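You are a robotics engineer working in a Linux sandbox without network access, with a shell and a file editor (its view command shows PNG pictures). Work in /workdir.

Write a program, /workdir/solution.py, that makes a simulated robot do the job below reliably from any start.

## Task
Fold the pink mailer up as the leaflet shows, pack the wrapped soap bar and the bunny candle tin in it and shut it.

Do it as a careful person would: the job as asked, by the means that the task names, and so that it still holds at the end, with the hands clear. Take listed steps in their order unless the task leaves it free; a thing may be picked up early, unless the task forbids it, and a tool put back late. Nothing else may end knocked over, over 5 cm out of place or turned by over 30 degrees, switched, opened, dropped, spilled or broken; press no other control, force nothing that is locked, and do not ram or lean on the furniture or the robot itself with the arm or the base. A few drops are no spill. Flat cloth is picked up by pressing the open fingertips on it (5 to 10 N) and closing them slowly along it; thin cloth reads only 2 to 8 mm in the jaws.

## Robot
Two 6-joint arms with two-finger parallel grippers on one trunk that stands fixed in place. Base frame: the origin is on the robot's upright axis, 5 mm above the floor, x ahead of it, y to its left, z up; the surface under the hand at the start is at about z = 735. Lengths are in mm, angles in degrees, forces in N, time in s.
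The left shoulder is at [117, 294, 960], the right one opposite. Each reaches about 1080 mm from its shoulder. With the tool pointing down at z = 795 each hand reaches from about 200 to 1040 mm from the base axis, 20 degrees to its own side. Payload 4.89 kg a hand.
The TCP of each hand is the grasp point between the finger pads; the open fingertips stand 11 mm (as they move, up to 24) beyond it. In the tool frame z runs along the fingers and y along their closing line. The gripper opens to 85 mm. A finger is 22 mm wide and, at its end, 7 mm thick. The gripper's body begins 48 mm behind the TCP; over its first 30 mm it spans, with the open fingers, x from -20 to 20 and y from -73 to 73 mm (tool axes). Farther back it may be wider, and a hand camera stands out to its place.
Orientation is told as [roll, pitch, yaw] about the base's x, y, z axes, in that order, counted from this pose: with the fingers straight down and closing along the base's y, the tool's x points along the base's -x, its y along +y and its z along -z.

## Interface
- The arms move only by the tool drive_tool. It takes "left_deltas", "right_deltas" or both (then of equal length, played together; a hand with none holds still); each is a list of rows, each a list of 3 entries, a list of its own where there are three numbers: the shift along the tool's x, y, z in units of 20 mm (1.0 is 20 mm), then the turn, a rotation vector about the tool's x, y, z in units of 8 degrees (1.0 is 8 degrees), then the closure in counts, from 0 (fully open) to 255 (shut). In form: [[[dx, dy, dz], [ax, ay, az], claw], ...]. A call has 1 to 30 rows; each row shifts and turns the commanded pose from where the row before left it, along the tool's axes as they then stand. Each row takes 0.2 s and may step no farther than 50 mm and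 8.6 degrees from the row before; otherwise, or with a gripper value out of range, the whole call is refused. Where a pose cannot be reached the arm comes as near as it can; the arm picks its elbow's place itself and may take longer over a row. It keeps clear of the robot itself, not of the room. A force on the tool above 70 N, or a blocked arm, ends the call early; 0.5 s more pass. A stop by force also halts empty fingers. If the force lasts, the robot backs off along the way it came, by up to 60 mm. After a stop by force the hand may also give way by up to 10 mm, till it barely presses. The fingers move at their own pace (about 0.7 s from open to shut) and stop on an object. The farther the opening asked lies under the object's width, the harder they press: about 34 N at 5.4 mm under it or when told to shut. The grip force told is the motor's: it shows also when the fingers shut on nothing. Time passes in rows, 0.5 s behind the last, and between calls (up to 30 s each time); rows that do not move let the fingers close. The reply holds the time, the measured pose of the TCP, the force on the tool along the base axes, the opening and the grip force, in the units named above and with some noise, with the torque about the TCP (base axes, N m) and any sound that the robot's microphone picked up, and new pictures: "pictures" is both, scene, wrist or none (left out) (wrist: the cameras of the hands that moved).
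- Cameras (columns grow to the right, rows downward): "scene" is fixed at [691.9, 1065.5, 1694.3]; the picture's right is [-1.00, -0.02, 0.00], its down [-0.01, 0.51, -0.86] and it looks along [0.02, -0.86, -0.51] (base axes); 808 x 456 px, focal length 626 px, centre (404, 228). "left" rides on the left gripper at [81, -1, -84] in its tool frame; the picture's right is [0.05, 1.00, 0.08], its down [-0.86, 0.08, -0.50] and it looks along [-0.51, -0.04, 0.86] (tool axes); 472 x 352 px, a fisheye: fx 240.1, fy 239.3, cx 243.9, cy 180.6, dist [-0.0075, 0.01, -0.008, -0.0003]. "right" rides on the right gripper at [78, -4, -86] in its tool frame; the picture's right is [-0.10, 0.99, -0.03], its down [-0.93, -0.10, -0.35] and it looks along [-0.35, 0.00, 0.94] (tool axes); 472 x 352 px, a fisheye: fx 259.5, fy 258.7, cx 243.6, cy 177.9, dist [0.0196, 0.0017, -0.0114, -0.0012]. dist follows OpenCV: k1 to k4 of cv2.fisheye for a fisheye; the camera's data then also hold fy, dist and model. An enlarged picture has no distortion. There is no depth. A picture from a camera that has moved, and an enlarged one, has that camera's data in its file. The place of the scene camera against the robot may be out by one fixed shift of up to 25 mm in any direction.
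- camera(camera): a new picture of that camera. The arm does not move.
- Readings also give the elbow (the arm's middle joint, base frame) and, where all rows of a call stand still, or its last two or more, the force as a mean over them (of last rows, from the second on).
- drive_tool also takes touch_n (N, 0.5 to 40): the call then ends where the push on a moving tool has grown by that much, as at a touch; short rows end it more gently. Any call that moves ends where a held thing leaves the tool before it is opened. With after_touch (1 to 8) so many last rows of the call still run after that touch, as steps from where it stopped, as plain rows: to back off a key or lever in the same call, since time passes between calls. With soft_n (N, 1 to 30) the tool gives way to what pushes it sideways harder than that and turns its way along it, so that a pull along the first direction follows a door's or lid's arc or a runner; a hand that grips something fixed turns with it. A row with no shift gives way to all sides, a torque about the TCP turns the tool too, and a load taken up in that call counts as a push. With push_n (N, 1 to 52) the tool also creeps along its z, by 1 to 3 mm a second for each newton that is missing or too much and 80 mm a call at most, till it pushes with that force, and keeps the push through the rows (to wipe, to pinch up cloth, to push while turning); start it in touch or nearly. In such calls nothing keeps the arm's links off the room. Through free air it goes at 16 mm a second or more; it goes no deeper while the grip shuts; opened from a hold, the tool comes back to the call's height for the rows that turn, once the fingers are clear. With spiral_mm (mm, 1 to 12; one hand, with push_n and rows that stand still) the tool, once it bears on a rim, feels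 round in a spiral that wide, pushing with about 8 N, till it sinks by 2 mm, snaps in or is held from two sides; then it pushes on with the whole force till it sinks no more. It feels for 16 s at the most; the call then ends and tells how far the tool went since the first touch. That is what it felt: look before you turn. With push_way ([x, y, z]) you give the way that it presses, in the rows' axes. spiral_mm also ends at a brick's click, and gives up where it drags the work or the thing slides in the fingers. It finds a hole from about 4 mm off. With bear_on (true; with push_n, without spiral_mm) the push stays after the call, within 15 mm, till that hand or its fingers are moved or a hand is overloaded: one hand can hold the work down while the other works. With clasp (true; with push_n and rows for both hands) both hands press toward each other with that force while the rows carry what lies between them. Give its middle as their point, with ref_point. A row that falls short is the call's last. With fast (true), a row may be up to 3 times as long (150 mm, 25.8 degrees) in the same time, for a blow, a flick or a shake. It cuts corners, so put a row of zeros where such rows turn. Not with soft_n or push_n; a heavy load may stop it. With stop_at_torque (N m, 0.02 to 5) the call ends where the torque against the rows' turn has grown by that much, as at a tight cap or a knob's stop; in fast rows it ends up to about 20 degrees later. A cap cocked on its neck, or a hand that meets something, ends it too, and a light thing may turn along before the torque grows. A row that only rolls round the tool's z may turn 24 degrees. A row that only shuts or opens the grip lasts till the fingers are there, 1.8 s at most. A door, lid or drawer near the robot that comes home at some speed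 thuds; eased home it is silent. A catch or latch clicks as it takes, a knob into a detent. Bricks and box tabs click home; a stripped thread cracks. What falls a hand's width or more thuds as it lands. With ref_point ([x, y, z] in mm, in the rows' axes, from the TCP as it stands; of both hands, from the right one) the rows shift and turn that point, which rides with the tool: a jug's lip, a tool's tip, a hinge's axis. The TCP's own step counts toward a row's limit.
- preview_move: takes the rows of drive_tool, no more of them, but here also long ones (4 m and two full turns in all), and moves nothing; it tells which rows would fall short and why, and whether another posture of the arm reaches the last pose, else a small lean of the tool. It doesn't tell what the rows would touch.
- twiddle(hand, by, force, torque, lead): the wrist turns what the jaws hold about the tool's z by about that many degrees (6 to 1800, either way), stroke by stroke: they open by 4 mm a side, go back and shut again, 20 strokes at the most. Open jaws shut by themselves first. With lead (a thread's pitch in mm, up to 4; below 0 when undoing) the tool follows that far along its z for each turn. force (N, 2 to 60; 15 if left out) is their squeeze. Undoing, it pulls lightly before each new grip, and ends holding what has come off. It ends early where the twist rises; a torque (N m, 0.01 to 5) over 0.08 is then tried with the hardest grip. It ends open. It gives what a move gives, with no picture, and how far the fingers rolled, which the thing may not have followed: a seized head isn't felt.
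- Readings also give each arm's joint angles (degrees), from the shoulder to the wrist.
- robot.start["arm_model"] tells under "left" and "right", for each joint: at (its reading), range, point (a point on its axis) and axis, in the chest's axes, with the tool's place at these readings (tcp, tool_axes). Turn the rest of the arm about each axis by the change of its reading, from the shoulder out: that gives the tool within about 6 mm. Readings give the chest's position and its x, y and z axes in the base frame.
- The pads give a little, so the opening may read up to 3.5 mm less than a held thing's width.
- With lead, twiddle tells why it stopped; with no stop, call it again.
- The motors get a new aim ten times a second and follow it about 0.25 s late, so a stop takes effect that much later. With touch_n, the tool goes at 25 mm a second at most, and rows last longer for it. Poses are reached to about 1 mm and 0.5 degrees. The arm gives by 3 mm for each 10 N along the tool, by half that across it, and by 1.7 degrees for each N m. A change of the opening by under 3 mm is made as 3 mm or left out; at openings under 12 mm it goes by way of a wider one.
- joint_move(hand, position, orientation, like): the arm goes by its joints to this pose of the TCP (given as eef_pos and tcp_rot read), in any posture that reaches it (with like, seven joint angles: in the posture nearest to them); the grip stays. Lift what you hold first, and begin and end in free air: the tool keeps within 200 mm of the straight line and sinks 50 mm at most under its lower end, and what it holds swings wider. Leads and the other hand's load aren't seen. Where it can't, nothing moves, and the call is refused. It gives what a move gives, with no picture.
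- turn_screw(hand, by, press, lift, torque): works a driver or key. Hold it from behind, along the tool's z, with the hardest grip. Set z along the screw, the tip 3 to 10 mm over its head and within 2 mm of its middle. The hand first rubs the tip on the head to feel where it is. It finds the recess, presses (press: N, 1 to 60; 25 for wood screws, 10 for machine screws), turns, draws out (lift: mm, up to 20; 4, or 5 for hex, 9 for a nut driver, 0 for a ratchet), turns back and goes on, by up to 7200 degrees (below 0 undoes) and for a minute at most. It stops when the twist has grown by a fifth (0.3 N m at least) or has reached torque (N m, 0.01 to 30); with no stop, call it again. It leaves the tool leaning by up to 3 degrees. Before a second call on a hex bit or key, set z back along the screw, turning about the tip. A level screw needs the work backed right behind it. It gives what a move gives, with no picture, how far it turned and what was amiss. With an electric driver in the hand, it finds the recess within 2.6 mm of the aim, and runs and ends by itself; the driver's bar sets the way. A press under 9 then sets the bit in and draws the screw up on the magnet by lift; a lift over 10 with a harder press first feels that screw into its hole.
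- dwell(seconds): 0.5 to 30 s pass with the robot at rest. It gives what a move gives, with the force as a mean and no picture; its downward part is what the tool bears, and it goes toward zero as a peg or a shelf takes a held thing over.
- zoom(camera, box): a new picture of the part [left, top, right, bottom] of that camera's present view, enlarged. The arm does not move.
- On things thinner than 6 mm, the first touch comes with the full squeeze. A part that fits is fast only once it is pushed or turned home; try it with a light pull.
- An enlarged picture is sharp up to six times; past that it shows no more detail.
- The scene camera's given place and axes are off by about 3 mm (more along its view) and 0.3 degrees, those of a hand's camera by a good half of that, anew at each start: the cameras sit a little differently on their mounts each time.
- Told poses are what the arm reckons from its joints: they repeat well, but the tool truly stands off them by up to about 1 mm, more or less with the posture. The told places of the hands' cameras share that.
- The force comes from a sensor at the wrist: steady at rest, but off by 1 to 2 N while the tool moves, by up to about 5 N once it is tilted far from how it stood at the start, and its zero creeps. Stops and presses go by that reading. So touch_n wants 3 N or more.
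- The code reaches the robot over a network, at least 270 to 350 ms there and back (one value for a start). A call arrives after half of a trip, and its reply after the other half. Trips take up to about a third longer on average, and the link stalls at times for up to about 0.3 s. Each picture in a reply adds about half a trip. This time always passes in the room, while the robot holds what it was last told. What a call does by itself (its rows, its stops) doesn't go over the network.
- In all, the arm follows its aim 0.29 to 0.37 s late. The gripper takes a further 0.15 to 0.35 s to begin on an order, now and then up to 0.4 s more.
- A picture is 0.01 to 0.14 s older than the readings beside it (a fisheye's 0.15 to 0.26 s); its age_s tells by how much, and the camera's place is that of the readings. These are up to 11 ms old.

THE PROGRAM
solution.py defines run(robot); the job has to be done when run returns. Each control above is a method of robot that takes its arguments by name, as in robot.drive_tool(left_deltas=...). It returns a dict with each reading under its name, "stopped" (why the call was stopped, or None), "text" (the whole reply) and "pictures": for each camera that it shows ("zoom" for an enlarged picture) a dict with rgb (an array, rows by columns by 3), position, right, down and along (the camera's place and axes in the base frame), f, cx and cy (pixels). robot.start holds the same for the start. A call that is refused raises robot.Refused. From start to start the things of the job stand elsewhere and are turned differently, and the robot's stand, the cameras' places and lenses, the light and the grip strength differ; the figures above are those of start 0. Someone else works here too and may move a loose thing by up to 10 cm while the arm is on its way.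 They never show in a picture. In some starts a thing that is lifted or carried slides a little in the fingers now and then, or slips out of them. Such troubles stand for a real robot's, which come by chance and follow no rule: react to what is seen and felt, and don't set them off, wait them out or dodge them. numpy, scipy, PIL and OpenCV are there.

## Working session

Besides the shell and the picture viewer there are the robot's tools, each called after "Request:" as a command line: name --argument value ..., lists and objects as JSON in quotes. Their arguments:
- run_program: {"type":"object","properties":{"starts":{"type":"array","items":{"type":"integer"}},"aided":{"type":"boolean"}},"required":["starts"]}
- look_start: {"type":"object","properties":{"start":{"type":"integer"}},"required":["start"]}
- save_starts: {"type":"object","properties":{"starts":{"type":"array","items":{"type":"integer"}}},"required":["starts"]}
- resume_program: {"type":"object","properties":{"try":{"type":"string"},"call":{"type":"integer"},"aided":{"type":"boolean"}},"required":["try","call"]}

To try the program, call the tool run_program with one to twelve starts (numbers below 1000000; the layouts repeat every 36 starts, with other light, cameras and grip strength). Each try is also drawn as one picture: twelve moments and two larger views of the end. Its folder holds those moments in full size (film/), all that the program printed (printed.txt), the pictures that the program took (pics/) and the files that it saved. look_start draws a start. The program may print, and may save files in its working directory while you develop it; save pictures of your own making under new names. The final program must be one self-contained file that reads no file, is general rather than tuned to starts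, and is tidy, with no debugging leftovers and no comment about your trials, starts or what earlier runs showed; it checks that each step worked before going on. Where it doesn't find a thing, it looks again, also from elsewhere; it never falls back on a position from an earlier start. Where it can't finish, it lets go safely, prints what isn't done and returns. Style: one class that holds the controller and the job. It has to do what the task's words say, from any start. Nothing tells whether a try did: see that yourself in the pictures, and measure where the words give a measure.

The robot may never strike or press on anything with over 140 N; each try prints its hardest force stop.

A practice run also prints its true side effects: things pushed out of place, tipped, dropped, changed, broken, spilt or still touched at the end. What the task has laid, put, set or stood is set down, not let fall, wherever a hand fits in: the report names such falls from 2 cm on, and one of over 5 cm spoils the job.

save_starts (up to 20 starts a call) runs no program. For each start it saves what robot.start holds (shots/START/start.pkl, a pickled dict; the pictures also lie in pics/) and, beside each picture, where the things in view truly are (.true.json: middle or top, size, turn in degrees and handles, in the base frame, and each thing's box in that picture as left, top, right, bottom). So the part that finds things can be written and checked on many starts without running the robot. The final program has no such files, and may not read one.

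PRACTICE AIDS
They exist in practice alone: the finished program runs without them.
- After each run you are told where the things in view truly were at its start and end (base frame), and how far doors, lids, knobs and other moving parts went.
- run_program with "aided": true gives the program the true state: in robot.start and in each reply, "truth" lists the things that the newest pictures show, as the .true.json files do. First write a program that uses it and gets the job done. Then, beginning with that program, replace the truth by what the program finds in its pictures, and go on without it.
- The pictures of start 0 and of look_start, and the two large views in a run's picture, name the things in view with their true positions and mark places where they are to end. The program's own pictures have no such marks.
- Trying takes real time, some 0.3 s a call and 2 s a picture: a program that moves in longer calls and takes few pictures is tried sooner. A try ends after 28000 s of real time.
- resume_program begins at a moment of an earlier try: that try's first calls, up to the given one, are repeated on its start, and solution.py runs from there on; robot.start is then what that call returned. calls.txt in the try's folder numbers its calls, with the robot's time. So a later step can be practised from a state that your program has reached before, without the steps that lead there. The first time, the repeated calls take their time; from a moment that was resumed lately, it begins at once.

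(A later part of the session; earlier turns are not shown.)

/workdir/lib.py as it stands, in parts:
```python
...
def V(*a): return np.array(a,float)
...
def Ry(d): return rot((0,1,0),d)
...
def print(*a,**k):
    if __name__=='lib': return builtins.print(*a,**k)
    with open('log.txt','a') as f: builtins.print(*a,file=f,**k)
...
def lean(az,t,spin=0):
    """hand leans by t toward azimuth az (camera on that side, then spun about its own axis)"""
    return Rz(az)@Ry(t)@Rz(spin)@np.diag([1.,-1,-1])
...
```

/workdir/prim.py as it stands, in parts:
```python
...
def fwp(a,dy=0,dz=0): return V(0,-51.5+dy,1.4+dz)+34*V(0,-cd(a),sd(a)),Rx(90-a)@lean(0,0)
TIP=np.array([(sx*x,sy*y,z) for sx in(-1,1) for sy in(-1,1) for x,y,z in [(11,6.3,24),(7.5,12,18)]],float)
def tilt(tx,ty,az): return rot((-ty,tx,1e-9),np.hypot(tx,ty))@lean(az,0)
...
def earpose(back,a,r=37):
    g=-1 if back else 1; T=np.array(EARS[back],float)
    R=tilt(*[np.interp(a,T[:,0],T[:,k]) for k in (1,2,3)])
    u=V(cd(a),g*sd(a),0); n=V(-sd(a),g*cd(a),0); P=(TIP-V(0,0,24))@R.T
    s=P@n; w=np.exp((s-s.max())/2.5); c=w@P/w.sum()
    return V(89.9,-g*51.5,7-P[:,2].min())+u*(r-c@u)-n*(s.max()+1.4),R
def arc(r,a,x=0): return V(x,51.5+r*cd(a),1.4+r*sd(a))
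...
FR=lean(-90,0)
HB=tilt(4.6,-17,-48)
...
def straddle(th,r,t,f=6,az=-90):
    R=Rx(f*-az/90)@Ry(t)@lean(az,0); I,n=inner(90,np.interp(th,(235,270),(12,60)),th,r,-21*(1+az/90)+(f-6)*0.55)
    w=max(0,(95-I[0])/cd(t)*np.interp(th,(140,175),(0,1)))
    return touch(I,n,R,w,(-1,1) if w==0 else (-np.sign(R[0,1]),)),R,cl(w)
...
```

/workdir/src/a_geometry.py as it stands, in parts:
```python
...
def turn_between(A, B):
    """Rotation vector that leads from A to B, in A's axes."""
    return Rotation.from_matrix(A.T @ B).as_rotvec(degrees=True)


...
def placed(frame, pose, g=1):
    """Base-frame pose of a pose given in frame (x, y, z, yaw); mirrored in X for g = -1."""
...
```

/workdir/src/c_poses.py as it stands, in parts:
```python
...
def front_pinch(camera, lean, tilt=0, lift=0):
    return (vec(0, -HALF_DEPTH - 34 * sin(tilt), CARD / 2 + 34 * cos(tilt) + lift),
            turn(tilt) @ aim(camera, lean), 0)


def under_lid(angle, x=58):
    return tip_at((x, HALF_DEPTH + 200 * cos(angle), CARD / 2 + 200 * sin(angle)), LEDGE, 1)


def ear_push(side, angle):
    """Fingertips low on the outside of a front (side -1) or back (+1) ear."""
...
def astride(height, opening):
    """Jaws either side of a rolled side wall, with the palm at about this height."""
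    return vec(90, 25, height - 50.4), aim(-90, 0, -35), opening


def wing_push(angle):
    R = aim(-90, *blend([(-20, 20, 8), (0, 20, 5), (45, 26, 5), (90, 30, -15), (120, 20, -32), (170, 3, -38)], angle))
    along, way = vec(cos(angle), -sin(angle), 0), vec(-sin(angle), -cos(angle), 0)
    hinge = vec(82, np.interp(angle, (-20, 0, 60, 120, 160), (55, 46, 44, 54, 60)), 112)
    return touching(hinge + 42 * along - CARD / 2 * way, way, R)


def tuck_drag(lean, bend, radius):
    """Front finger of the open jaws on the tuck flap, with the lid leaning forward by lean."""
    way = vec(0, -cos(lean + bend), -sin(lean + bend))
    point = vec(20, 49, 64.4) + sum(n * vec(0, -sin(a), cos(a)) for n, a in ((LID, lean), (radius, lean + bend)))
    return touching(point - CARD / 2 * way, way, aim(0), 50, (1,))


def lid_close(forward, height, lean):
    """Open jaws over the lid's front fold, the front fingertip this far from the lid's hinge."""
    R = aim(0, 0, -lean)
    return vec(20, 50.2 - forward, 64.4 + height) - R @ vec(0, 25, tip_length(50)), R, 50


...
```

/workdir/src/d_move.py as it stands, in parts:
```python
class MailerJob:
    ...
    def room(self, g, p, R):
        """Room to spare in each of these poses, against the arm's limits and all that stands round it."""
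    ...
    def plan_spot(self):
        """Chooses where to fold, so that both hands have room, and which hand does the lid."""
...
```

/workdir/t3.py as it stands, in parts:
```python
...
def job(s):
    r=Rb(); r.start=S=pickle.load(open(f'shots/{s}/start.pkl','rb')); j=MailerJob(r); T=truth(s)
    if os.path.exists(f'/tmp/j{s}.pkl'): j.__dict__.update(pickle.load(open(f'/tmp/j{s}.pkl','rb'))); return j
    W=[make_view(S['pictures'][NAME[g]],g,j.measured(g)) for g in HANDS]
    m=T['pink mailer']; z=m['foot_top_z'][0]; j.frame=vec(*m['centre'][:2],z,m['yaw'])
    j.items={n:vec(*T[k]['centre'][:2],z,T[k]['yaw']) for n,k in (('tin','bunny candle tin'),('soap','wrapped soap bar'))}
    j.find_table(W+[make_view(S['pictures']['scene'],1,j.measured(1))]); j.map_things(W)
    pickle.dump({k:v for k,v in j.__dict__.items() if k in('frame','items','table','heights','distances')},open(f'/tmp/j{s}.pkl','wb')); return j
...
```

```bash
cd /workdir && ls runs/030_start4 runs/030_start4/film runs/033_start4; cat e16.py mont.py dry.py; cat runs/030_start4/log.txt | cut -c1-200 | head -80
```

```text
runs/030_start4:
calls.txt
end.pkl
end.png
film
film.png
log.txt
mark23.pkl
mark43.pkl
mark65.pkl
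packed.pkl
packed.png
pics
printed.txt
solution.py
tent.pkl
tent.png
wings.pkl
wings.png

runs/030_start4/film:
00_287s.png
01_288s.png
02_304s.png
03_341s.png
04_347s.png
05_365s.png
06_386s.png
07_390s.png
08_412s.png
09_460s.png
10_484s.png
11_488s.png

runs/033_start4:
calls.txt
film
film.png
pics
printed.txt
solution.py
survey.pkl
def run(robot):
    d=Dev(robot); P=[robot.start['pictures'][h] for h in H]
    for t,x in ((14,450),(-16,560)):
        R=Ry(t)@R0
        r=d.go(left=(V(x,220,1170),R),right=(V(x,-220,1170),R),pictures='wrist',say=0,still=1)
        P+=[r['pictures'][h] for h in H]
    pickle.dump((P,d.truth),open('survey.pkl','wb'))
import sys,cv2,numpy as np,glob
# mont.py out cols width files...
out,cols,w=sys.argv[1],int(sys.argv[2]),int(sys.argv[3]); ims=[]
for f in sys.argv[4:]:
    im=cv2.imread(f); im=cv2.resize(im,(w,int(im.shape[0]*w/im.shape[1])),interpolation=cv2.INTER_AREA)
    cv2.putText(im,f.split('/')[-1][:-4],(4,16),0,0.55,(0,0,0),3);cv2.putText(im,f.split('/')[-1][:-4],(4,16),0,0.55,(0,255,255),1); ims.append(im)
while len(ims)%cols: ims.append(np.zeros((1,w,3),np.uint8))
rows=[]
for i in range(0,len(ims),cols):
    h=max(m.shape[0] for m in ims[i:i+cols]); rows.append(np.hstack([np.pad(m,((0,h-m.shape[0]),(0,0),(0,0))) for m in ims[i:i+cols]]))
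cv2.imwrite(out,np.vstack(rows))
import runpy,pickle,json,os,sys,numpy as np
from scipy.spatial.transform import Rotation as Rot
R0=np.diag([-1.,1,-1])
class R:
    class Refused(Exception): pass
    def __init__(s):
        s.start=pickle.load(open('shots/4/start.pkl','rb')); s.start['truth']=json.load(open('shots/4/pics/000_scene.true.json'))['things']
        s.start['truth'][0].update(centre=[555,70,732],yaw=-85); s.st=dict(s.start); s.st['pictures']['zoom']=s.st['pictures']['scene']; s.st['stopped']=None
    def drive_tool(s,**k):
        for h in ('left','right'):
            if h+'_deltas' in k:
                p=np.array(s.st[h+'_eef_pos']); Q=Rot.from_euler('xyz',s.st[h+'_tcp_rot'],degrees=True).as_matrix()@R0; n=len(k[h+'_deltas']); assert n<=30
                for d,a,c in k[h+'_deltas']:
                    assert 0<=c<=255
                    p=p+Q@d*20; Q=Q@Rot.from_rotvec(np.radians(a)*8).as_matrix(); s.st[h+'_opening']=85*(1-c/255)
                s.st[h+'_eef_pos']=p; s.st[h+'_tcp_rot']=Rot.from_matrix(Q@R0).as_euler('xyz',degrees=True)
        s.st['time']+=n*.2+.85
        return dict(s.st)
    def __getattr__(s,n): return lambda **k:dict(s.st)
r=R(); os.makedirs('/tmp/dry',exist_ok=True); os.chdir('/tmp/dry'); open('log.txt','w')
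runpy.run_path('/workdir/solution.py')['run'](r); print('dry ok',r.st['time']); os.system('grep WARN log.txt|head -20')
#2 t291 r err [-0.3  0.9  3.3] F [0.9 0.3 6.5] op 20.3   bw=89.6 fw=88.0 lbe=86.4 lfe=89.8 l=4.0 rbe=89.5 rfe=89.5 riw=86.5 row=89.7 rwt=92.9 @[0. 0. 1.] y-84 t0
#3 t293 r err [0.1 0.9 3.4] F [1.6 1.6 7.7] op 9.3   bw=89.6 fw=88.0 lbe=86.4 lfe=89.8 l=4.0 rbe=89.4 rfe=89.4 riw=87.4 row=89.6 rwt=93.1 @[-0.1 -1.   1. ] y-84 t0
#4 t295 l err [ 0.  -0.7 -0.2] F [-0.5 -0.9 -0.2] op 0.0   bw=89.6 lbe=86.4 lfe=89.8 rbe=89.5 rfe=89.5 riw=87.4 row=90.0 rwt=93.1 tf=28.3 @[0. 0. 2.] y-84 t0
#5 t297 l err [ 0.3 -0.1  0. ] F [ 0.4  0.1 -0.2] op 0.0   bw=89.6 fw=88.1 rbe=89.4 rfe=89.4 riw=87.4 row=89.7 rwt=93.1 @[0. 0. 1.] y-84 t0
#7 t301 l err [-4.6  0.3  3.1] F [-14.5  -2.7   9.6] op 0.0   bw=89.6 fw=88.2 rbe=89.5 rfe=89.5 riw=87.4 row=89.9 rwt=93.1 @[ 1.  -0.1  1. ] y-84 t0
edge 62.9 0.0 -0.0
#8 t304 l err [-4.8  0.4  3.6] F [-15.1  -3.3  10.6] op 0.0   bw=89.6 fw=88.2 liw=34.4 lwt=7.1 rbe=89.8 rfe=89.8 riw=87.5 row=90.3 rwt=93.1 @[4.1 0.6 1. ] y-84 t0
#9 t308 l err [ 0.6 -0.2 -0.4] F [-1.6 -0.   0.4] op 0.0   bw=89.6 fw=88.3 lfe=89.8 liw=48.1 low=5.9 lwt=13.4 rbe=89.5 rfe=89.5 riw=87.3 row=90.0 rwt=93.2 @[ 2.  -0.2  1. ] y-84 t0
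#10 t313 l err [0.7 0.  0.1] F [-0.1 -0.6  1.1] op 0.0   lbe=88.2 lfe=89.8 liw=66.7 low=75.2 lwt=12.8 rbe=89.5 rfe=89.5 riw=87.3 row=89.8 rwt=93.3 @[ 1.  -0.1  1. ] y-84 t0
#11 t316 l err [ 0.4 -0.3 -0. ] F [-0.2 -0.7  0.3] op 0.0   lbe=88.8 lfe=89.8 liw=60.5 low=81.9 lwt=8.6 rbe=89.5 rfe=89.5 riw=87.2 row=89.8 rwt=93.3 @[ 1.  -0.1  1. ] y-84 t0
#12 t322 l err [0.4 0.3 1.7] F [-0.   0.9  6.9] op 20.0   lbe=90.1 lfe=90.1 liw=131.8 low=90.4 lwt=31.5 rbe=89.5 rfe=89.5 riw=87.2 row=89.8 rwt=93.4 @[0. 0. 1.] y-84 t0
#13 t324 l err [ 3.3 -2.9  2.7] F [-2.8  0.3  1.4] op 16.5 stopped in row 2 (left hand): the held thing left the tool; the commanded pose is now the measured one  lbe=90.2 lfe=90.1 liw=129.1 low=90.5 
  other F [ 1.  -0.6 -2.1]
#14 t327 l err [ 2.1 -0.3  1.4] F [-1.8 -0.4  0.9] op 14.8 stopped in row 4 (left hand): the held thing left the tool; the commanded pose is now the measured one  lbe=90.1 lfe=90.1 liw=124.6 low=90.4 
#14 t327 r err [-0.1  1.   3.5] F [ 0.5  0.8 -1.9] op 9.3 stopped in row 4 (left hand): the held thing left the tool; the commanded pose is now the measured one  lbe=90.1 lfe=90.1 liw=124.6 low=90.4 l
#15 t328 l err [ 1.1 -0.4  0.4] F [ 1.2 -1.2  2.3] op 13.9   lbe=90.2 lfe=90.2 liw=124.7 low=90.5 lwt=49.1 rbe=89.4 rfe=89.4 riw=87.1 row=89.6 rwt=93.4 @[0. 0. 1.] y-85 t0
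#15 t328 r err [-0.1  1.   3.6] F [-0.7  1.1  6.9] op 9.3   lbe=90.2 lfe=90.2 liw=124.7 low=90.5 lwt=49.1 rbe=89.4 rfe=89.4 riw=87.1 row=89.6 rwt=93.4 @[0. 0. 1.] y-85 t0
#16 t330 l err [-0.1 -0.1  0.3] F [-0.5 -1.8  1. ] op 9.9   lbe=90.0 lfe=90.0 liw=121.9 low=90.4 lwt=56.6 rbe=89.4 rfe=89.4 riw=87.1 row=89.6 rwt=93.4 @[0. 0. 1.] y-85 t0
#17 t334 l err [-0.2 -0.  11.2] F [-3.2 -2.3 28.7] op 9.6  heard: click lbe=89.5 lfe=89.4 liw=93.6 low=89.6 lwt=86.8 rbe=89.4 rfe=89.4 riw=87.1 row=89.6 rwt=93.4 @[0. 0. 1.] y-85 t0
#18 t335 l err [-0.4 -0.  14.4] F [-3.4 -1.7 36.6] op 9.6   lbe=89.5 lfe=89.4 liw=88.1 low=89.6 lwt=92.3 rbe=89.4 rfe=89.4 riw=87.1 row=89.6 rwt=93.4 @[0. 0. 1.] y-85 t0
#19 t338 r err [ 0.  -0.4  0.4] F [ 0.5  1.5 -3.4] op 26.1   lbe=89.5 lfe=89.5 liw=86.7 low=89.6 lwt=93.7 rbe=89.4 rfe=89.4 riw=87.2 row=89.6 rwt=92.1 @[0. 0. 1.] y-85 t0
#20 t341 r err [ 0.8 -0.2  0.4] F [ 0.3 -0.4 -0.4] op 26.1   bw=89.7 fw=89.2 lbe=89.5 lfe=89.5 liw=85.5 low=89.6 lwt=94.9 rbe=89.4 riw=87.2 @[0. 0. 1.] y-85 t0
#21 t343 l err [-0.2 -0.5  0.2] F [-2.  -0.1  1.3] op 26.1   bw=89.7 fw=89.2 lbe=89.4 lfe=89.4 liw=86.0 low=89.6 lwt=93.3 l=2.1 riw=87.2 tf=28.3 @[-1.   0.1  1. ] y-85 t0
#22 t347 l err [-0.4  0.6 -0.2] F [ 0.4 -0.3 -0.1] op 26.1   lbe=89.4 lfe=89.4 liw=86.0 low=89.6 lwt=93.3 rbe=89.4 riw=87.2 row=89.6 rwt=92.1 @[-1.   0.1  1. ] y-85 t0
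MARK sides 23
#24 t349 l err [-0.2  0.9  3.9] F [-2.1 -0.2  9.1] op 76.3   lbe=89.4 lfe=89.4 liw=86.0 low=89.6 lwt=93.3 rbe=89.4 riw=87.2 row=89.6 rwt=92.1 @[ 221. -182.    1.] y-85 t0
#25 t352 l err [-0.5  0.5  1.3] F [-1.6  0.9  4.2] op 49.3   lbe=89.4 lfe=89.4 liw=86.0 low=89.6 lwt=93.3 rbe=89.4 riw=87.2 row=89.6 rwt=92.1 @[ 221. -182.    1.] y-85 t0
#26 t354 l err [-0.3 -0.1 -0.1] F [-0.6 -0.  -0.2] op 47.6   lbe=89.4 liw=86.0 low=89.6 lwt=93.3 l=2.1 rbe=89.4 rfe=89.4 riw=87.2 row=89.6 rwt=92.1 @[ 221. -182.    1.] y-85 t0
#27 t357 l err [ 0.   0.5 -0.2] F [-0.2 -1.1  0.6] op 47.6   bw=89.7 fw=89.2 lbe=89.4 lfe=89.4 liw=86.0 low=89.6 lwt=93.3 l=2.1 riw=87.2 rwt=92.1 tf=28.3 @[0.1 1.  3. ] y-85 t2
#28 t360 l err [ 0.1  0.5 -0.1] F [-0.8 -0.3  0.5] op 47.6   bw=89.7 fw=89.3 lbe=89.4 lfe=89.4 liw=86.0 low=89.6 lwt=93.3 l=2.1 rbe=89.4 rfe=89.4 riw=87.2 row=89.6 @[0. 0. 1.] y-85 t0
#29 t362 l err [0.1 0.6 0. ] F [-1.  -0.4  0.5] op 59.7   bw=89.7 fw=89.3 lbe=89.4 lfe=89.4 liw=86.0 low=89.6 lwt=93.3 l=2.1 rbe=89.4 rfe=89.4 riw=87.2 row=89.6 @[0. 0. 1.] y-85 t0
#30 t364 l err [-0.2  0.7 -0.5] F [-0.7 -0.  -0.1] op 59.7   bw=89.7 fw=89.3 lbe=89.4 lfe=89.4 liw=86.0 low=89.6 lwt=93.3 l=2.0 riw=87.2 rwt=92.1 tf=28.3 @[0. 0. 1.] y-85 t0
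#31 t366 l err [ 0.4  0.7 -0.1] F [-0.4  0.1  0.4] op 0.0   bw=89.7 fw=89.3 lfe=89.4 liw=86.0 low=89.6 lwt=93.3 l=2.0 rbe=89.4 rfe=89.4 riw=87.2 row=89.6 rwt=92.1 @[0. 0. 1.] y-85 t0
#32 t368 l err [-0.3  1.1  0.3] F [-0.6 -0.   0. ] op 0.0   bw=89.7 fw=89.3 lbe=89.4 lfe=89.4 liw=86.0 low=89.6 lwt=93.3 l=2.0 rfe=89.4 riw=87.2 row=89.6 rwt=92.1 @[0. 0. 1.] y-85 t0
#33 t371 l err [0.1 0.6 0. ] F [-0.6  0.1  0.4] op 0.0   lbe=89.4 lfe=89.4 liw=86.0 low=89.6 lwt=93.3 l=2.0 rbe=89.4 riw=87.2 row=89.6 rwt=92.1 @[0. 0. 1.] y-85 t0
#34 t374 r err [0.2 0.6 0.4] F [ 0.2 -0.9 -1.1] op 70.5   bw=89.7 fw=89.3 lbe=89.4 lfe=89.4 liw=86.0 low=89.6 lwt=93.3 l=2.0 tf=28.3 @[-303.  -134.2    1. ] y-85 t0
#35 t376 r err [0.1 0.5 0.6] F [ 0.4 -1.  -0.9] op 47.6   bw=89.7 fw=89.3 lbe=89.4 lfe=89.4 liw=86.0 low=89.6 lwt=93.3 l=2.0 tf=28.3 @[-303.  -134.2    1. ] y-85 t0
#36 t378 r err [-0.1  0.3 -0.3] F [ 0.2 -1.4 -1.2] op 47.6   fw=89.3 lbe=89.4 lfe=89.4 liw=86.0 low=89.6 lwt=93.3 l=2.0 tf=28.3 @[-303.  -134.2    1. ] y-85 t0
#37 t382 r err [-0.3  0.7 -0.4] F [ 0.4 -0.5 -1.3] op 47.6   bw=89.7 fw=89.3 liw=86.0 lwt=93.3 l=2.0 rbe=89.4 rfe=89.4 riw=87.2 row=89.6 rwt=92.1 tf=28.3 @[0.1 1.  3. ] y-85 t2
#38 t384 r err [-0.1  1.2  1.2] F [0.2 0.4 0.8] op 47.6   bw=89.7 fw=89.3 lfe=89.4 liw=86.0 low=89.6 lwt=93.3 l=2.0 rbe=89.4 rfe=89.4 riw=87.2 row=89.6 rwt=92.1 @[0. 0. 1.] y-85 t0
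#39 t386 r err [-0.   1.  -0.4] F [ 0.7 -0.3 -0.7] op 54.5   bw=89.7 fw=89.3 lfe=89.4 liw=86.0 low=89.6 lwt=93.3 l=2.0 rbe=89.4 rfe=89.4 riw=87.2 row=89.6 rwt=92.1 @[0. 0. 1.] y-85 t0
#40 t388 r err [ 0.6 -0.2 -0.7] F [ 0.3  0.3 -1.3] op 54.5   bw=89.7 fw=89.3 liw=86.0 lwt=93.3 l=1.7 rbe=89.4 rfe=89.4 riw=87.2 row=89.6 rwt=92.1 tf=28.2 @[0. 0. 1.] y-85 t0
#41 t390 r err [ 0.9  0.3 -1.2] F [-0.1 -0.3 -0.8] op 54.5   lbe=89.4 lfe=89.4 liw=86.0 low=89.6 lwt=93.3 rbe=89.4 rfe=89.4 riw=87.2 row=89.6 rwt=92.1 @[0. 0. 1.] y-85 t0
packed   lbe=89.4 lfe=89.4 liw=86.0 low=89.6 lwt=93.3 rfe=89.4 riw=87.2 row=89.6 rwt=92.1 tf=28.2 @[0. 0. 1.] y-85 t0
MARK packed 43
#46 t398 l err [ 0.   2.8 14.9] F [ 0.7 -0.8 35.5] op 0.0   bw=89.7 fw=89.4 lbe=89.4 lfe=89.4 liw=86.0 low=89.6 lwt=93.3 l=1.7 rwt=92.1 tf=28.2 @[0. 0. 1.] y-85 t0
#47 t401 r err [-0.6  0.4  0.1] F [ 1.6 -1.2  1.3] op 0.0   fw=89.4 lbe=89.5 lfe=89.6 liw=86.0 low=89.6 lwt=93.3 l=1.7 riw=87.2 row=89.6 rwt=92.1 @[0. 0. 1.] y-85 t0
#48 t403 r err [ 0.6  0.5 -0.2] F [3.3 0.2 0.6] op 0.0   fw=89.4 lbe=89.5 lfe=89.6 liw=86.0 low=89.6 lwt=93.3 rfe=89.4 riw=87.4 rlw=54.8 row=89.6 rwt=92.0 @[0. 0. 1.] y-85 t0
#49 t405 r err [ 0.3 -0.3  0.3] F [ 4.  -0.3 -1.7] op 0.0   lbe=89.9 lfe=90.0 liw=86.0 low=90.4 lwt=93.3 l=4.3 rfe=89.4 riw=87.4 rlw=122.1 row=89.6 rwt=92.0 @[0. 0. 2.] y-85 t1
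#50 t409 r err [ 0.2 -0.3  0.3] F [ 1.9 -0.6 -3.4] op 0.0   lbe=89.5 lfe=89.9 liw=86.0 low=89.9 lwt=93.3 riw=87.4 rlw=164.2 row=89.6 rwt=91.9 tf=28.2 @[0.1 1.  1. ] y-85 t0
#51 t412 r err [ 0.1 -0.5 -0.7] F [ 1.9 -0.5 -2.3] op 0.0   bw=89.4 fw=89.4 lbe=89.5 lfe=89.9 liw=86.0 low=89.9 lwt=93.3 rlw=93.5 rwt=91.9 tf=28.2 @[0.1 1.  1. ] y-84 t0
#52 t414 l err [-0.3  0.5  0.1] F [ 0.6 -0.1 -0.9] op 0.0   lbe=89.4 lfe=89.4 liw=86.0 low=89.6 lwt=93.3 rfe=89.4 riw=87.4 rlw=93.5 row=89.6 rwt=91.9 tf=28.2 @[0.1 1.  1. ] y-84 t0
#55 t420 r err [-0.2  3.7 15.3] F [ 0.9 -1.8 33.9] op 0.0   bw=89.4 fw=89.4 low=89.6 lwt=93.3 rfe=89.4 riw=87.4 rlw=93.5 row=89.5 rwt=91.9 tf=28.2 @[0.1 1.  2. ] y-84 t0
#56 t425 l err [ 0.2  0.8 -0.2] F [ 1.2 -0.2 -1.7] op 0.0   fw=89.4 lbe=89.4 liw=86.0 low=89.6 lwt=93.3 rfe=89.4 riw=87.4 rlw=93.5 row=89.6 rwt=91.9 @[0.1 1.  3. ] y-84 t1
#57 t427 l err [-0.4  0.6  1.1] F [-0.4  1.2 -0.9] op 0.0   fw=89.5 lbe=89.5 lfe=89.4 liw=86.1 llw=53.2 low=89.6 lwt=93.2 rfe=89.4 riw=87.4 rlw=93.5 row=89.6 rwt=91.9 @[0.1 1.  2. ] y-84 t1
#58 t429 l err [-0.9  0.1  1.3] F [-3.3  0.2  0.4] op 0.0   lbe=89.5 lfe=89.4 liw=86.1 llw=118.7 low=89.6 lwt=93.2 l=5.2 rfe=90.0 riw=87.4 rlw=93.4 row=90.4 rwt=91.9 @[0.1 1.  5. ] y-84 t2
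#59 t433 l err [-0.6 -0.   0.6] F [-2.4 -1.1  0.6] op 0.0   lbe=89.4 liw=86.2 llw=163.3 low=89.6 lwt=93.2 rfe=90.0 riw=87.4 rlw=93.4 row=90.4 rwt=91.9 tf=28.2 @[0.1 1.  4. ] y-84 t2
#60 t437 l err [-0.1  0.6  0. ] F [-0.5  0.2 -0.9] op 0.0   bw=89.5 fw=89.5 lfe=89.4 llw=93.0 lwt=93.2 rfe=89.4 riw=87.4 rlw=93.4 row=89.6 rwt=91.9 tf=28.2 @[0.1 1.  2. ] y-84 t1
#61 t439 r err [ 0.4  0.8 -0.7] F [ 1.4 -1.4 -0.1] op 0.0   lbe=89.4 lfe=89.4 liw=86.2 llw=92.9 low=89.6 lwt=93.2 rfe=89.4 riw=87.4 rlw=93.4 row=89.6 rwt=91.9 tf=28.2 @[0.1 1.  1. ] y-84 t0
wings   lbe=89.4 lfe=89.4 liw=86.2 llw=92.9 low=89.6 lwt=93.2 rfe=89.4 riw=87.4 rlw=93.4 row=89.6 rwt=91.9 tf=28.2 @[0.1 1.  1. ] y-84 t0
#65 t446 l err [ 0.4  3.6 13.6] F [-0.9 -0.7 33.8] op 0.0   bw=89.5 fw=89.5 lbe=89.6 lfe=89.9 liw=86.2 llw=92.9 low=90.1 lwt=93.2 rlw=93.4 rwt=91.9 tf=28.2 @[0. 0. 1.] y-84 t0
MARK wings 65
#66 t450 r err [ 0.3  0.6 -0.4] F [ 0.5 -0.6  0.3] op 52.8   bw=89.5 fw=89.5 lbe=89.7 lfe=89.9 liw=86.2 llw=92.9 low=90.2 lwt=93.2 rlw=93.4 rwt=91.9 tf=28.2 @[0. 0. 1.] y-84 t0
#67 t453 r err [ 0.9  1.4 -0.4] F [-0.2  0.2  0. ] op 52.8   bw=90.2 fw=89.5 lbe=89.7 lfe=89.9 liw=86.2 llw=92.9 low=90.2 lwt=93.2 l=6.8 rlw=93.4 rwt=91.9 tf=33.9 @[0. 0. 1.] y-84 t0
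#68 t454 r err [ 0.4  1.  -0.3] F [ 0.6 -0.2  1.5] op 52.8   bw=90.8 fw=89.5 lbe=89.7 lfe=89.9 liw=86.2 llw=92.9 low=90.2 lwt=93.2 l=10.8 rlw=93.4 rwt=91.9 tf=42.9 @[0. 0. 1.] y-84 t0
#69 t456 r err [0.2 1.3 0.6] F [-0.9 -0.3  2.3] op 52.8   bw=91.1 fw=89.5 lbe=89.7 lfe=89.9 liw=86.2 llw=92.9 low=90.2 lwt=93.2 l=14.3 rlw=93.4 rwt=91.9 tf=56.0 @[0. 0. 1.] y-84 t0
#70 t458 r err [0.2 1.3 1.7] F [ 1.1 -1.3  4.6] op 53.1   bw=91.2 fw=89.5 lbe=89.7 lfe=89.9 liw=86.2 llw=92.9 low=90.2 lwt=93.2 l=16.8 rlw=93.4 rwt=91.9 tf=71.9 @[0. 0. 1.] y-84 t0
#71 t460 r err [0.2 1.4 1.8] F [ 0.4 -1.9  4.5] op 53.1   bw=91.2 fw=89.5 lbe=89.7 lfe=89.9 liw=86.2 llw=92.9 low=90.2 lwt=93.2 l=18.4 rlw=93.4 rwt=91.9 tf=89.6 @[0. 0. 1.] y-84 t0
#72 t461 r err [0.3 1.2 1.9] F [-0.5 -1.8  4.8] op 53.1   bw=91.2 fw=89.5 lbe=89.7 lfe=89.9 liw=86.2 llw=92.9 low=90.2 lwt=93.2 l=21.2 rlw=93.4 rwt=91.9 tf=100.3 @[0. 0. 1.] y-84 t0
#73 t463 r err [0.5 0.9 1. ] F [-0.2 -1.5  4.1] op 53.1   bw=91.2 fw=89.5 lbe=89.7 lfe=89.9 liw=86.2 llw=92.9 low=90.2 lwt=93.2 l=27.4 rlw=93.4 rwt=91.9 tf=108.9 @[0. 0. 1.] y-84 t0
#74 t464 r err [0.6 2.2 2. ] F [-0.2  0.3  5.4] op 53.6   bw=91.2 fw=89.5 lbe=89.7 lfe=89.9 liw=86.2 llw=92.9 low=90.2 lwt=93.2 l=28.4 rlw=93.4 rwt=91.9 tf=112.5 @[0. 0. 1.] y-84 t0
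#75 t466 r err [-0.   2.4  3.3] F [ 0.3 -1.1  7.3] op 53.9   bw=91.2 fw=89.5 lbe=89.7 lfe=89.9 liw=86.2 llw=92.9 low=90.2 lwt=93.2 l=42.9 rlw=93.4 rwt=91.9 tf=111.9 @[0. 0. 1.] y-84 t0
tent   bw=91.2 fw=89.5 lbe=89.7 lfe=89.9 liw=86.2 llw=92.9 low=90.2 lwt=93.2 l=43.0 rlw=93.4 rwt=91.9 tf=111.9 @[0. 0. 1.] y-84 t0
#77 t468 r err [0.  2.5 2.4] F [-1.7 -0.5  6.6] op 53.9   bw=91.2 fw=89.5 lbe=89.7 lfe=89.9 liw=86.2 llw=92.9 low=90.2 lwt=93.2 l=44.0 rlw=93.4 rwt=91.9 tf=111.5 @[0. 0. 1.] y-84 t0
#78 t470 r err [-0.1  1.8  3.4] F [-0.1 -2.4  7.5] op 53.6   fw=89.5 lbe=89.7 lfe=89.9 liw=86.2 llw=92.9 low=90.2 lwt=93.2 l=53.7 riw=87.4 rlw=93.4 rwt=91.9 tf=106.5 @[0. 0. 1.] y-84 t0
#79 t471 r err [0.5 6.  4.6] F [-0.3 10.   7.8] op 53.9   fw=88.2 lbe=89.7 lfe=89.9 liw=86.2 llw=92.9 low=90.2 lwt=93.2 l=56.1 riw=87.4 rlw=93.4 rwt=91.9 tf=103.6 @[ 0.9 -1.1  1. ] y-85 t0
#80 t473 r err [2.2 9.  8.7] F [ 6.6 14.7 15.1] op 55.1   fw=86.9 lbe=89.7 lfe=89.9 liw=86.2 llw=92.9 low=90.2 lwt=93.2 l=56.4 riw=87.4 rlw=93.3 rwt=91.9 tf=102.0 @[ 4.  -9.5  1. ] y-90 t0
#81 t475 r err [ 1.6 14.4 16.5] F [ 5.6 25.6 29.7] op 56.8   fw=84.6 lbe=89.6 lfe=89.8 liw=86.2 llw=92.8 low=90.1 lwt=93.2 l=57.0 riw=87.4 rlw=93.3 rwt=91.9 tf=99.3 @[  5.5 -14.7   1. ] y-93 t0
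#82 t478 r err [ 1.5 17.2 22.4] F [ 7.6 30.5 38.7] op 57.1   fw=84.4 lbe=89.7 lfe=89.7 liw=86.3 llw=92.8 low=90.1 lwt=93.1 l=57.1 riw=87.4 rlw=93.3 rwt=91.9 tf=99.1 @[  5.5 -14.7   1. ] y-93 t0
#83 t479 r err [ 1.5 16.9 27.5] F [ 8.6 24.9 50.3] op 57.7   fw=84.3 lbe=89.7 lfe=89.7 liw=86.6 llw=92.8 low=90.2 lwt=92.8 l=57.1 riw=87.4 rlw=93.3 rwt=91.9 tf=99.0 @[  5.5 -14.7   1. ] y-93 t0
```

View /workdir/start0/pics/000_scene.png

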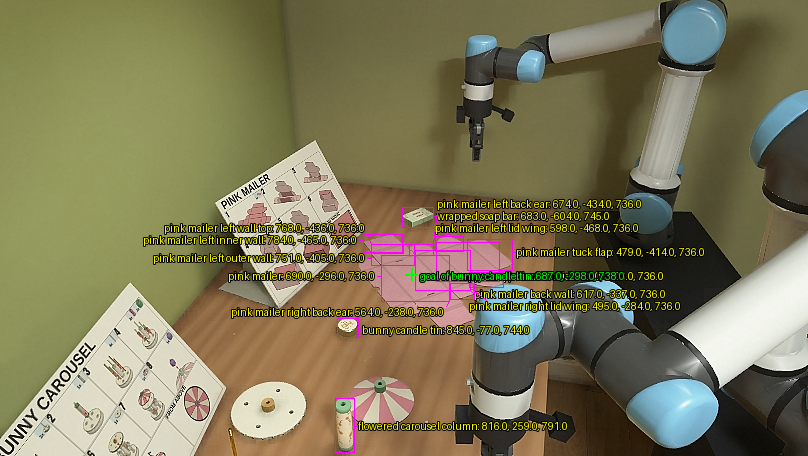

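```bash
cd /workdir && cat > t4.py <<'E'
O={'__name__':'lib'}; exec(open('lib.py').read()+open('prim.py').read(),O)
exec(open('t3.py').read().split("if __name__")[0])
np.set_printoptions(precision=1)
def cmp(n,new,old):
    print(n,new[0]-old[0],turn_between(new[1],old[1]),new[2],(85*(1-old[2]/255) if len(old)>2 else ''))
e=lambda s:eval(s,O)
for b in (0,1):
  for a in (-30,30,90,160): cmp(f'ear{b} {a}',ear_push(2*b-1,a),e(f'(earpose({b},{a})[0]-earpose({b},{a})[1]@V(0,0,24),earpose({b},{a})[1])'))
for k in O['ROLL'][::3]+[(140,21,19,6,-45)]: cmp('str',straddle(*k),O['straddle'](*k))
cmp('seat',astride(60,9),O['seat'](60,9))
for a in(-20,158): cmp('wing',wing_push(a),O['wingpose'](a))
cmp('tuck',tuck_drag(18,95,39),O['tuckpose'](18,95,39,50)); cmp('tent',lid_close(88,18,15),O['tent'](88,18,15))
cmp('hb',HOLD_BASE,e('(V(0,-12,2.8)-Ry(30)@FR@V(0,-6,24),Ry(30)@FR)'))
cmp('hs',HOLD_SIDE,e('(V(160,0,2.8)-lean(0,30)@V(11,0,24),lean(0,30))'))
cmp('hi',HOLD_INSIDE,e('(V(37,19,2.8-((TIP-V(0,0,24))@HB.T)[:,2].min())-HB@V(0,0,24),HB)'))
cmp('hr',HOLD_RIM,e('(V(99,-22,64)-tilt(20,-5,0)@V(0,0,24),tilt(20,-5,0))'))
cmp('ul',under_lid(70),e('(arc(200,70,58)-lean(0,50,180)@V(11,0,24),lean(0,50,180))'))
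cmp('fp',front_pinch(0,0,8,40),e('fwp(82,dz=40)'))
j=job(4); j.plan_spot()
for g in HANDS:
  for P in (EVERY_HAND,LID_HAND): print(j.room(g,*placed(j.spot,P,g))[0].round())
E
python3 t4.py
```

```text
ear0 -30 [ 0.9 -0.5 -0.1] [-0.  0. -0.] 0 
ear0 30 [-0.7 -0.4 -0.1] [-0.  0. -0.] 0 
ear0 90 [-0.   1.  -0.1] [ 0.  0. -0.] 0 
ear0 160 [-0.3  0.1 -0.1] [-0.  0. -0.] 0 
ear1 -30 [ 0.5  0.3 -0. ] [-0. -0. -0.] 0 
ear1 30 [ 0.8 -0.5 -0.1] [-0. -0. -0.] 0 
ear1 90 [-0.  -1.2 -0.1] [-0. -0. -0.] 0 
ear1 160 [-0.6 -0.2 -0.1] [-0. -0. -0.] 0 
str [ 0.   0.  -0.1] [-0. -0. -0.] 10.712319424988928 10.666666666666666
str [ 0.  -0.  -0.1] [-0.  0. -0.] 34.002497104609546 34.0
str [ 0.  -0.  -0.1] [ 0.  0. -0.] 24.752021131598447 24.666666666666664
str [ 0.   0.  -0.1] [-0.  0.  0.] 0 0.0
seat [0. 0. 0.] [-0.  0. -0.] 9 8.999999999999996
wing [-0. -0. -0.] [ 0.  0. -0.] 0 
wing [-0. -0. -0.] [-0.  0. -0.] 0 
tuck [0. 0. 0.] [0. 0. 0.] 50 50.0
tent [0. 0. 0.] [0. 0. 0.] 50 50.0
hb [-0.4  0.   0.1] [ 0. -0. -0.] 0 
hs [-0.   0.  -0.1] [0. 0. 0.] 0 
hi [-2.6  1.6 -0.1] [-0. -0. -0.] 0 
hr [-12.2  -1.    2.2] [-0. -0. -0.] 0 
ul [0. 0. 0.] [0. 0. 0.] 0 
fp [0. 0. 0.] [0. 0. 0.] 0 
[ 98. 131. 181. 124.  49.  50.  52.   8.  54.  33.  56.  27.  48.  55.  57.  96. 129.]
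[-39.  23.  93.  96.  81. 101. 118.]
[150. 215. 220. 215.  49.  50.  52.   8.  54.  33.  56.  27.  48.  55.  57. 131. 129.]
[ 45.  23. 127.  80.  81. 101. 219.]
```

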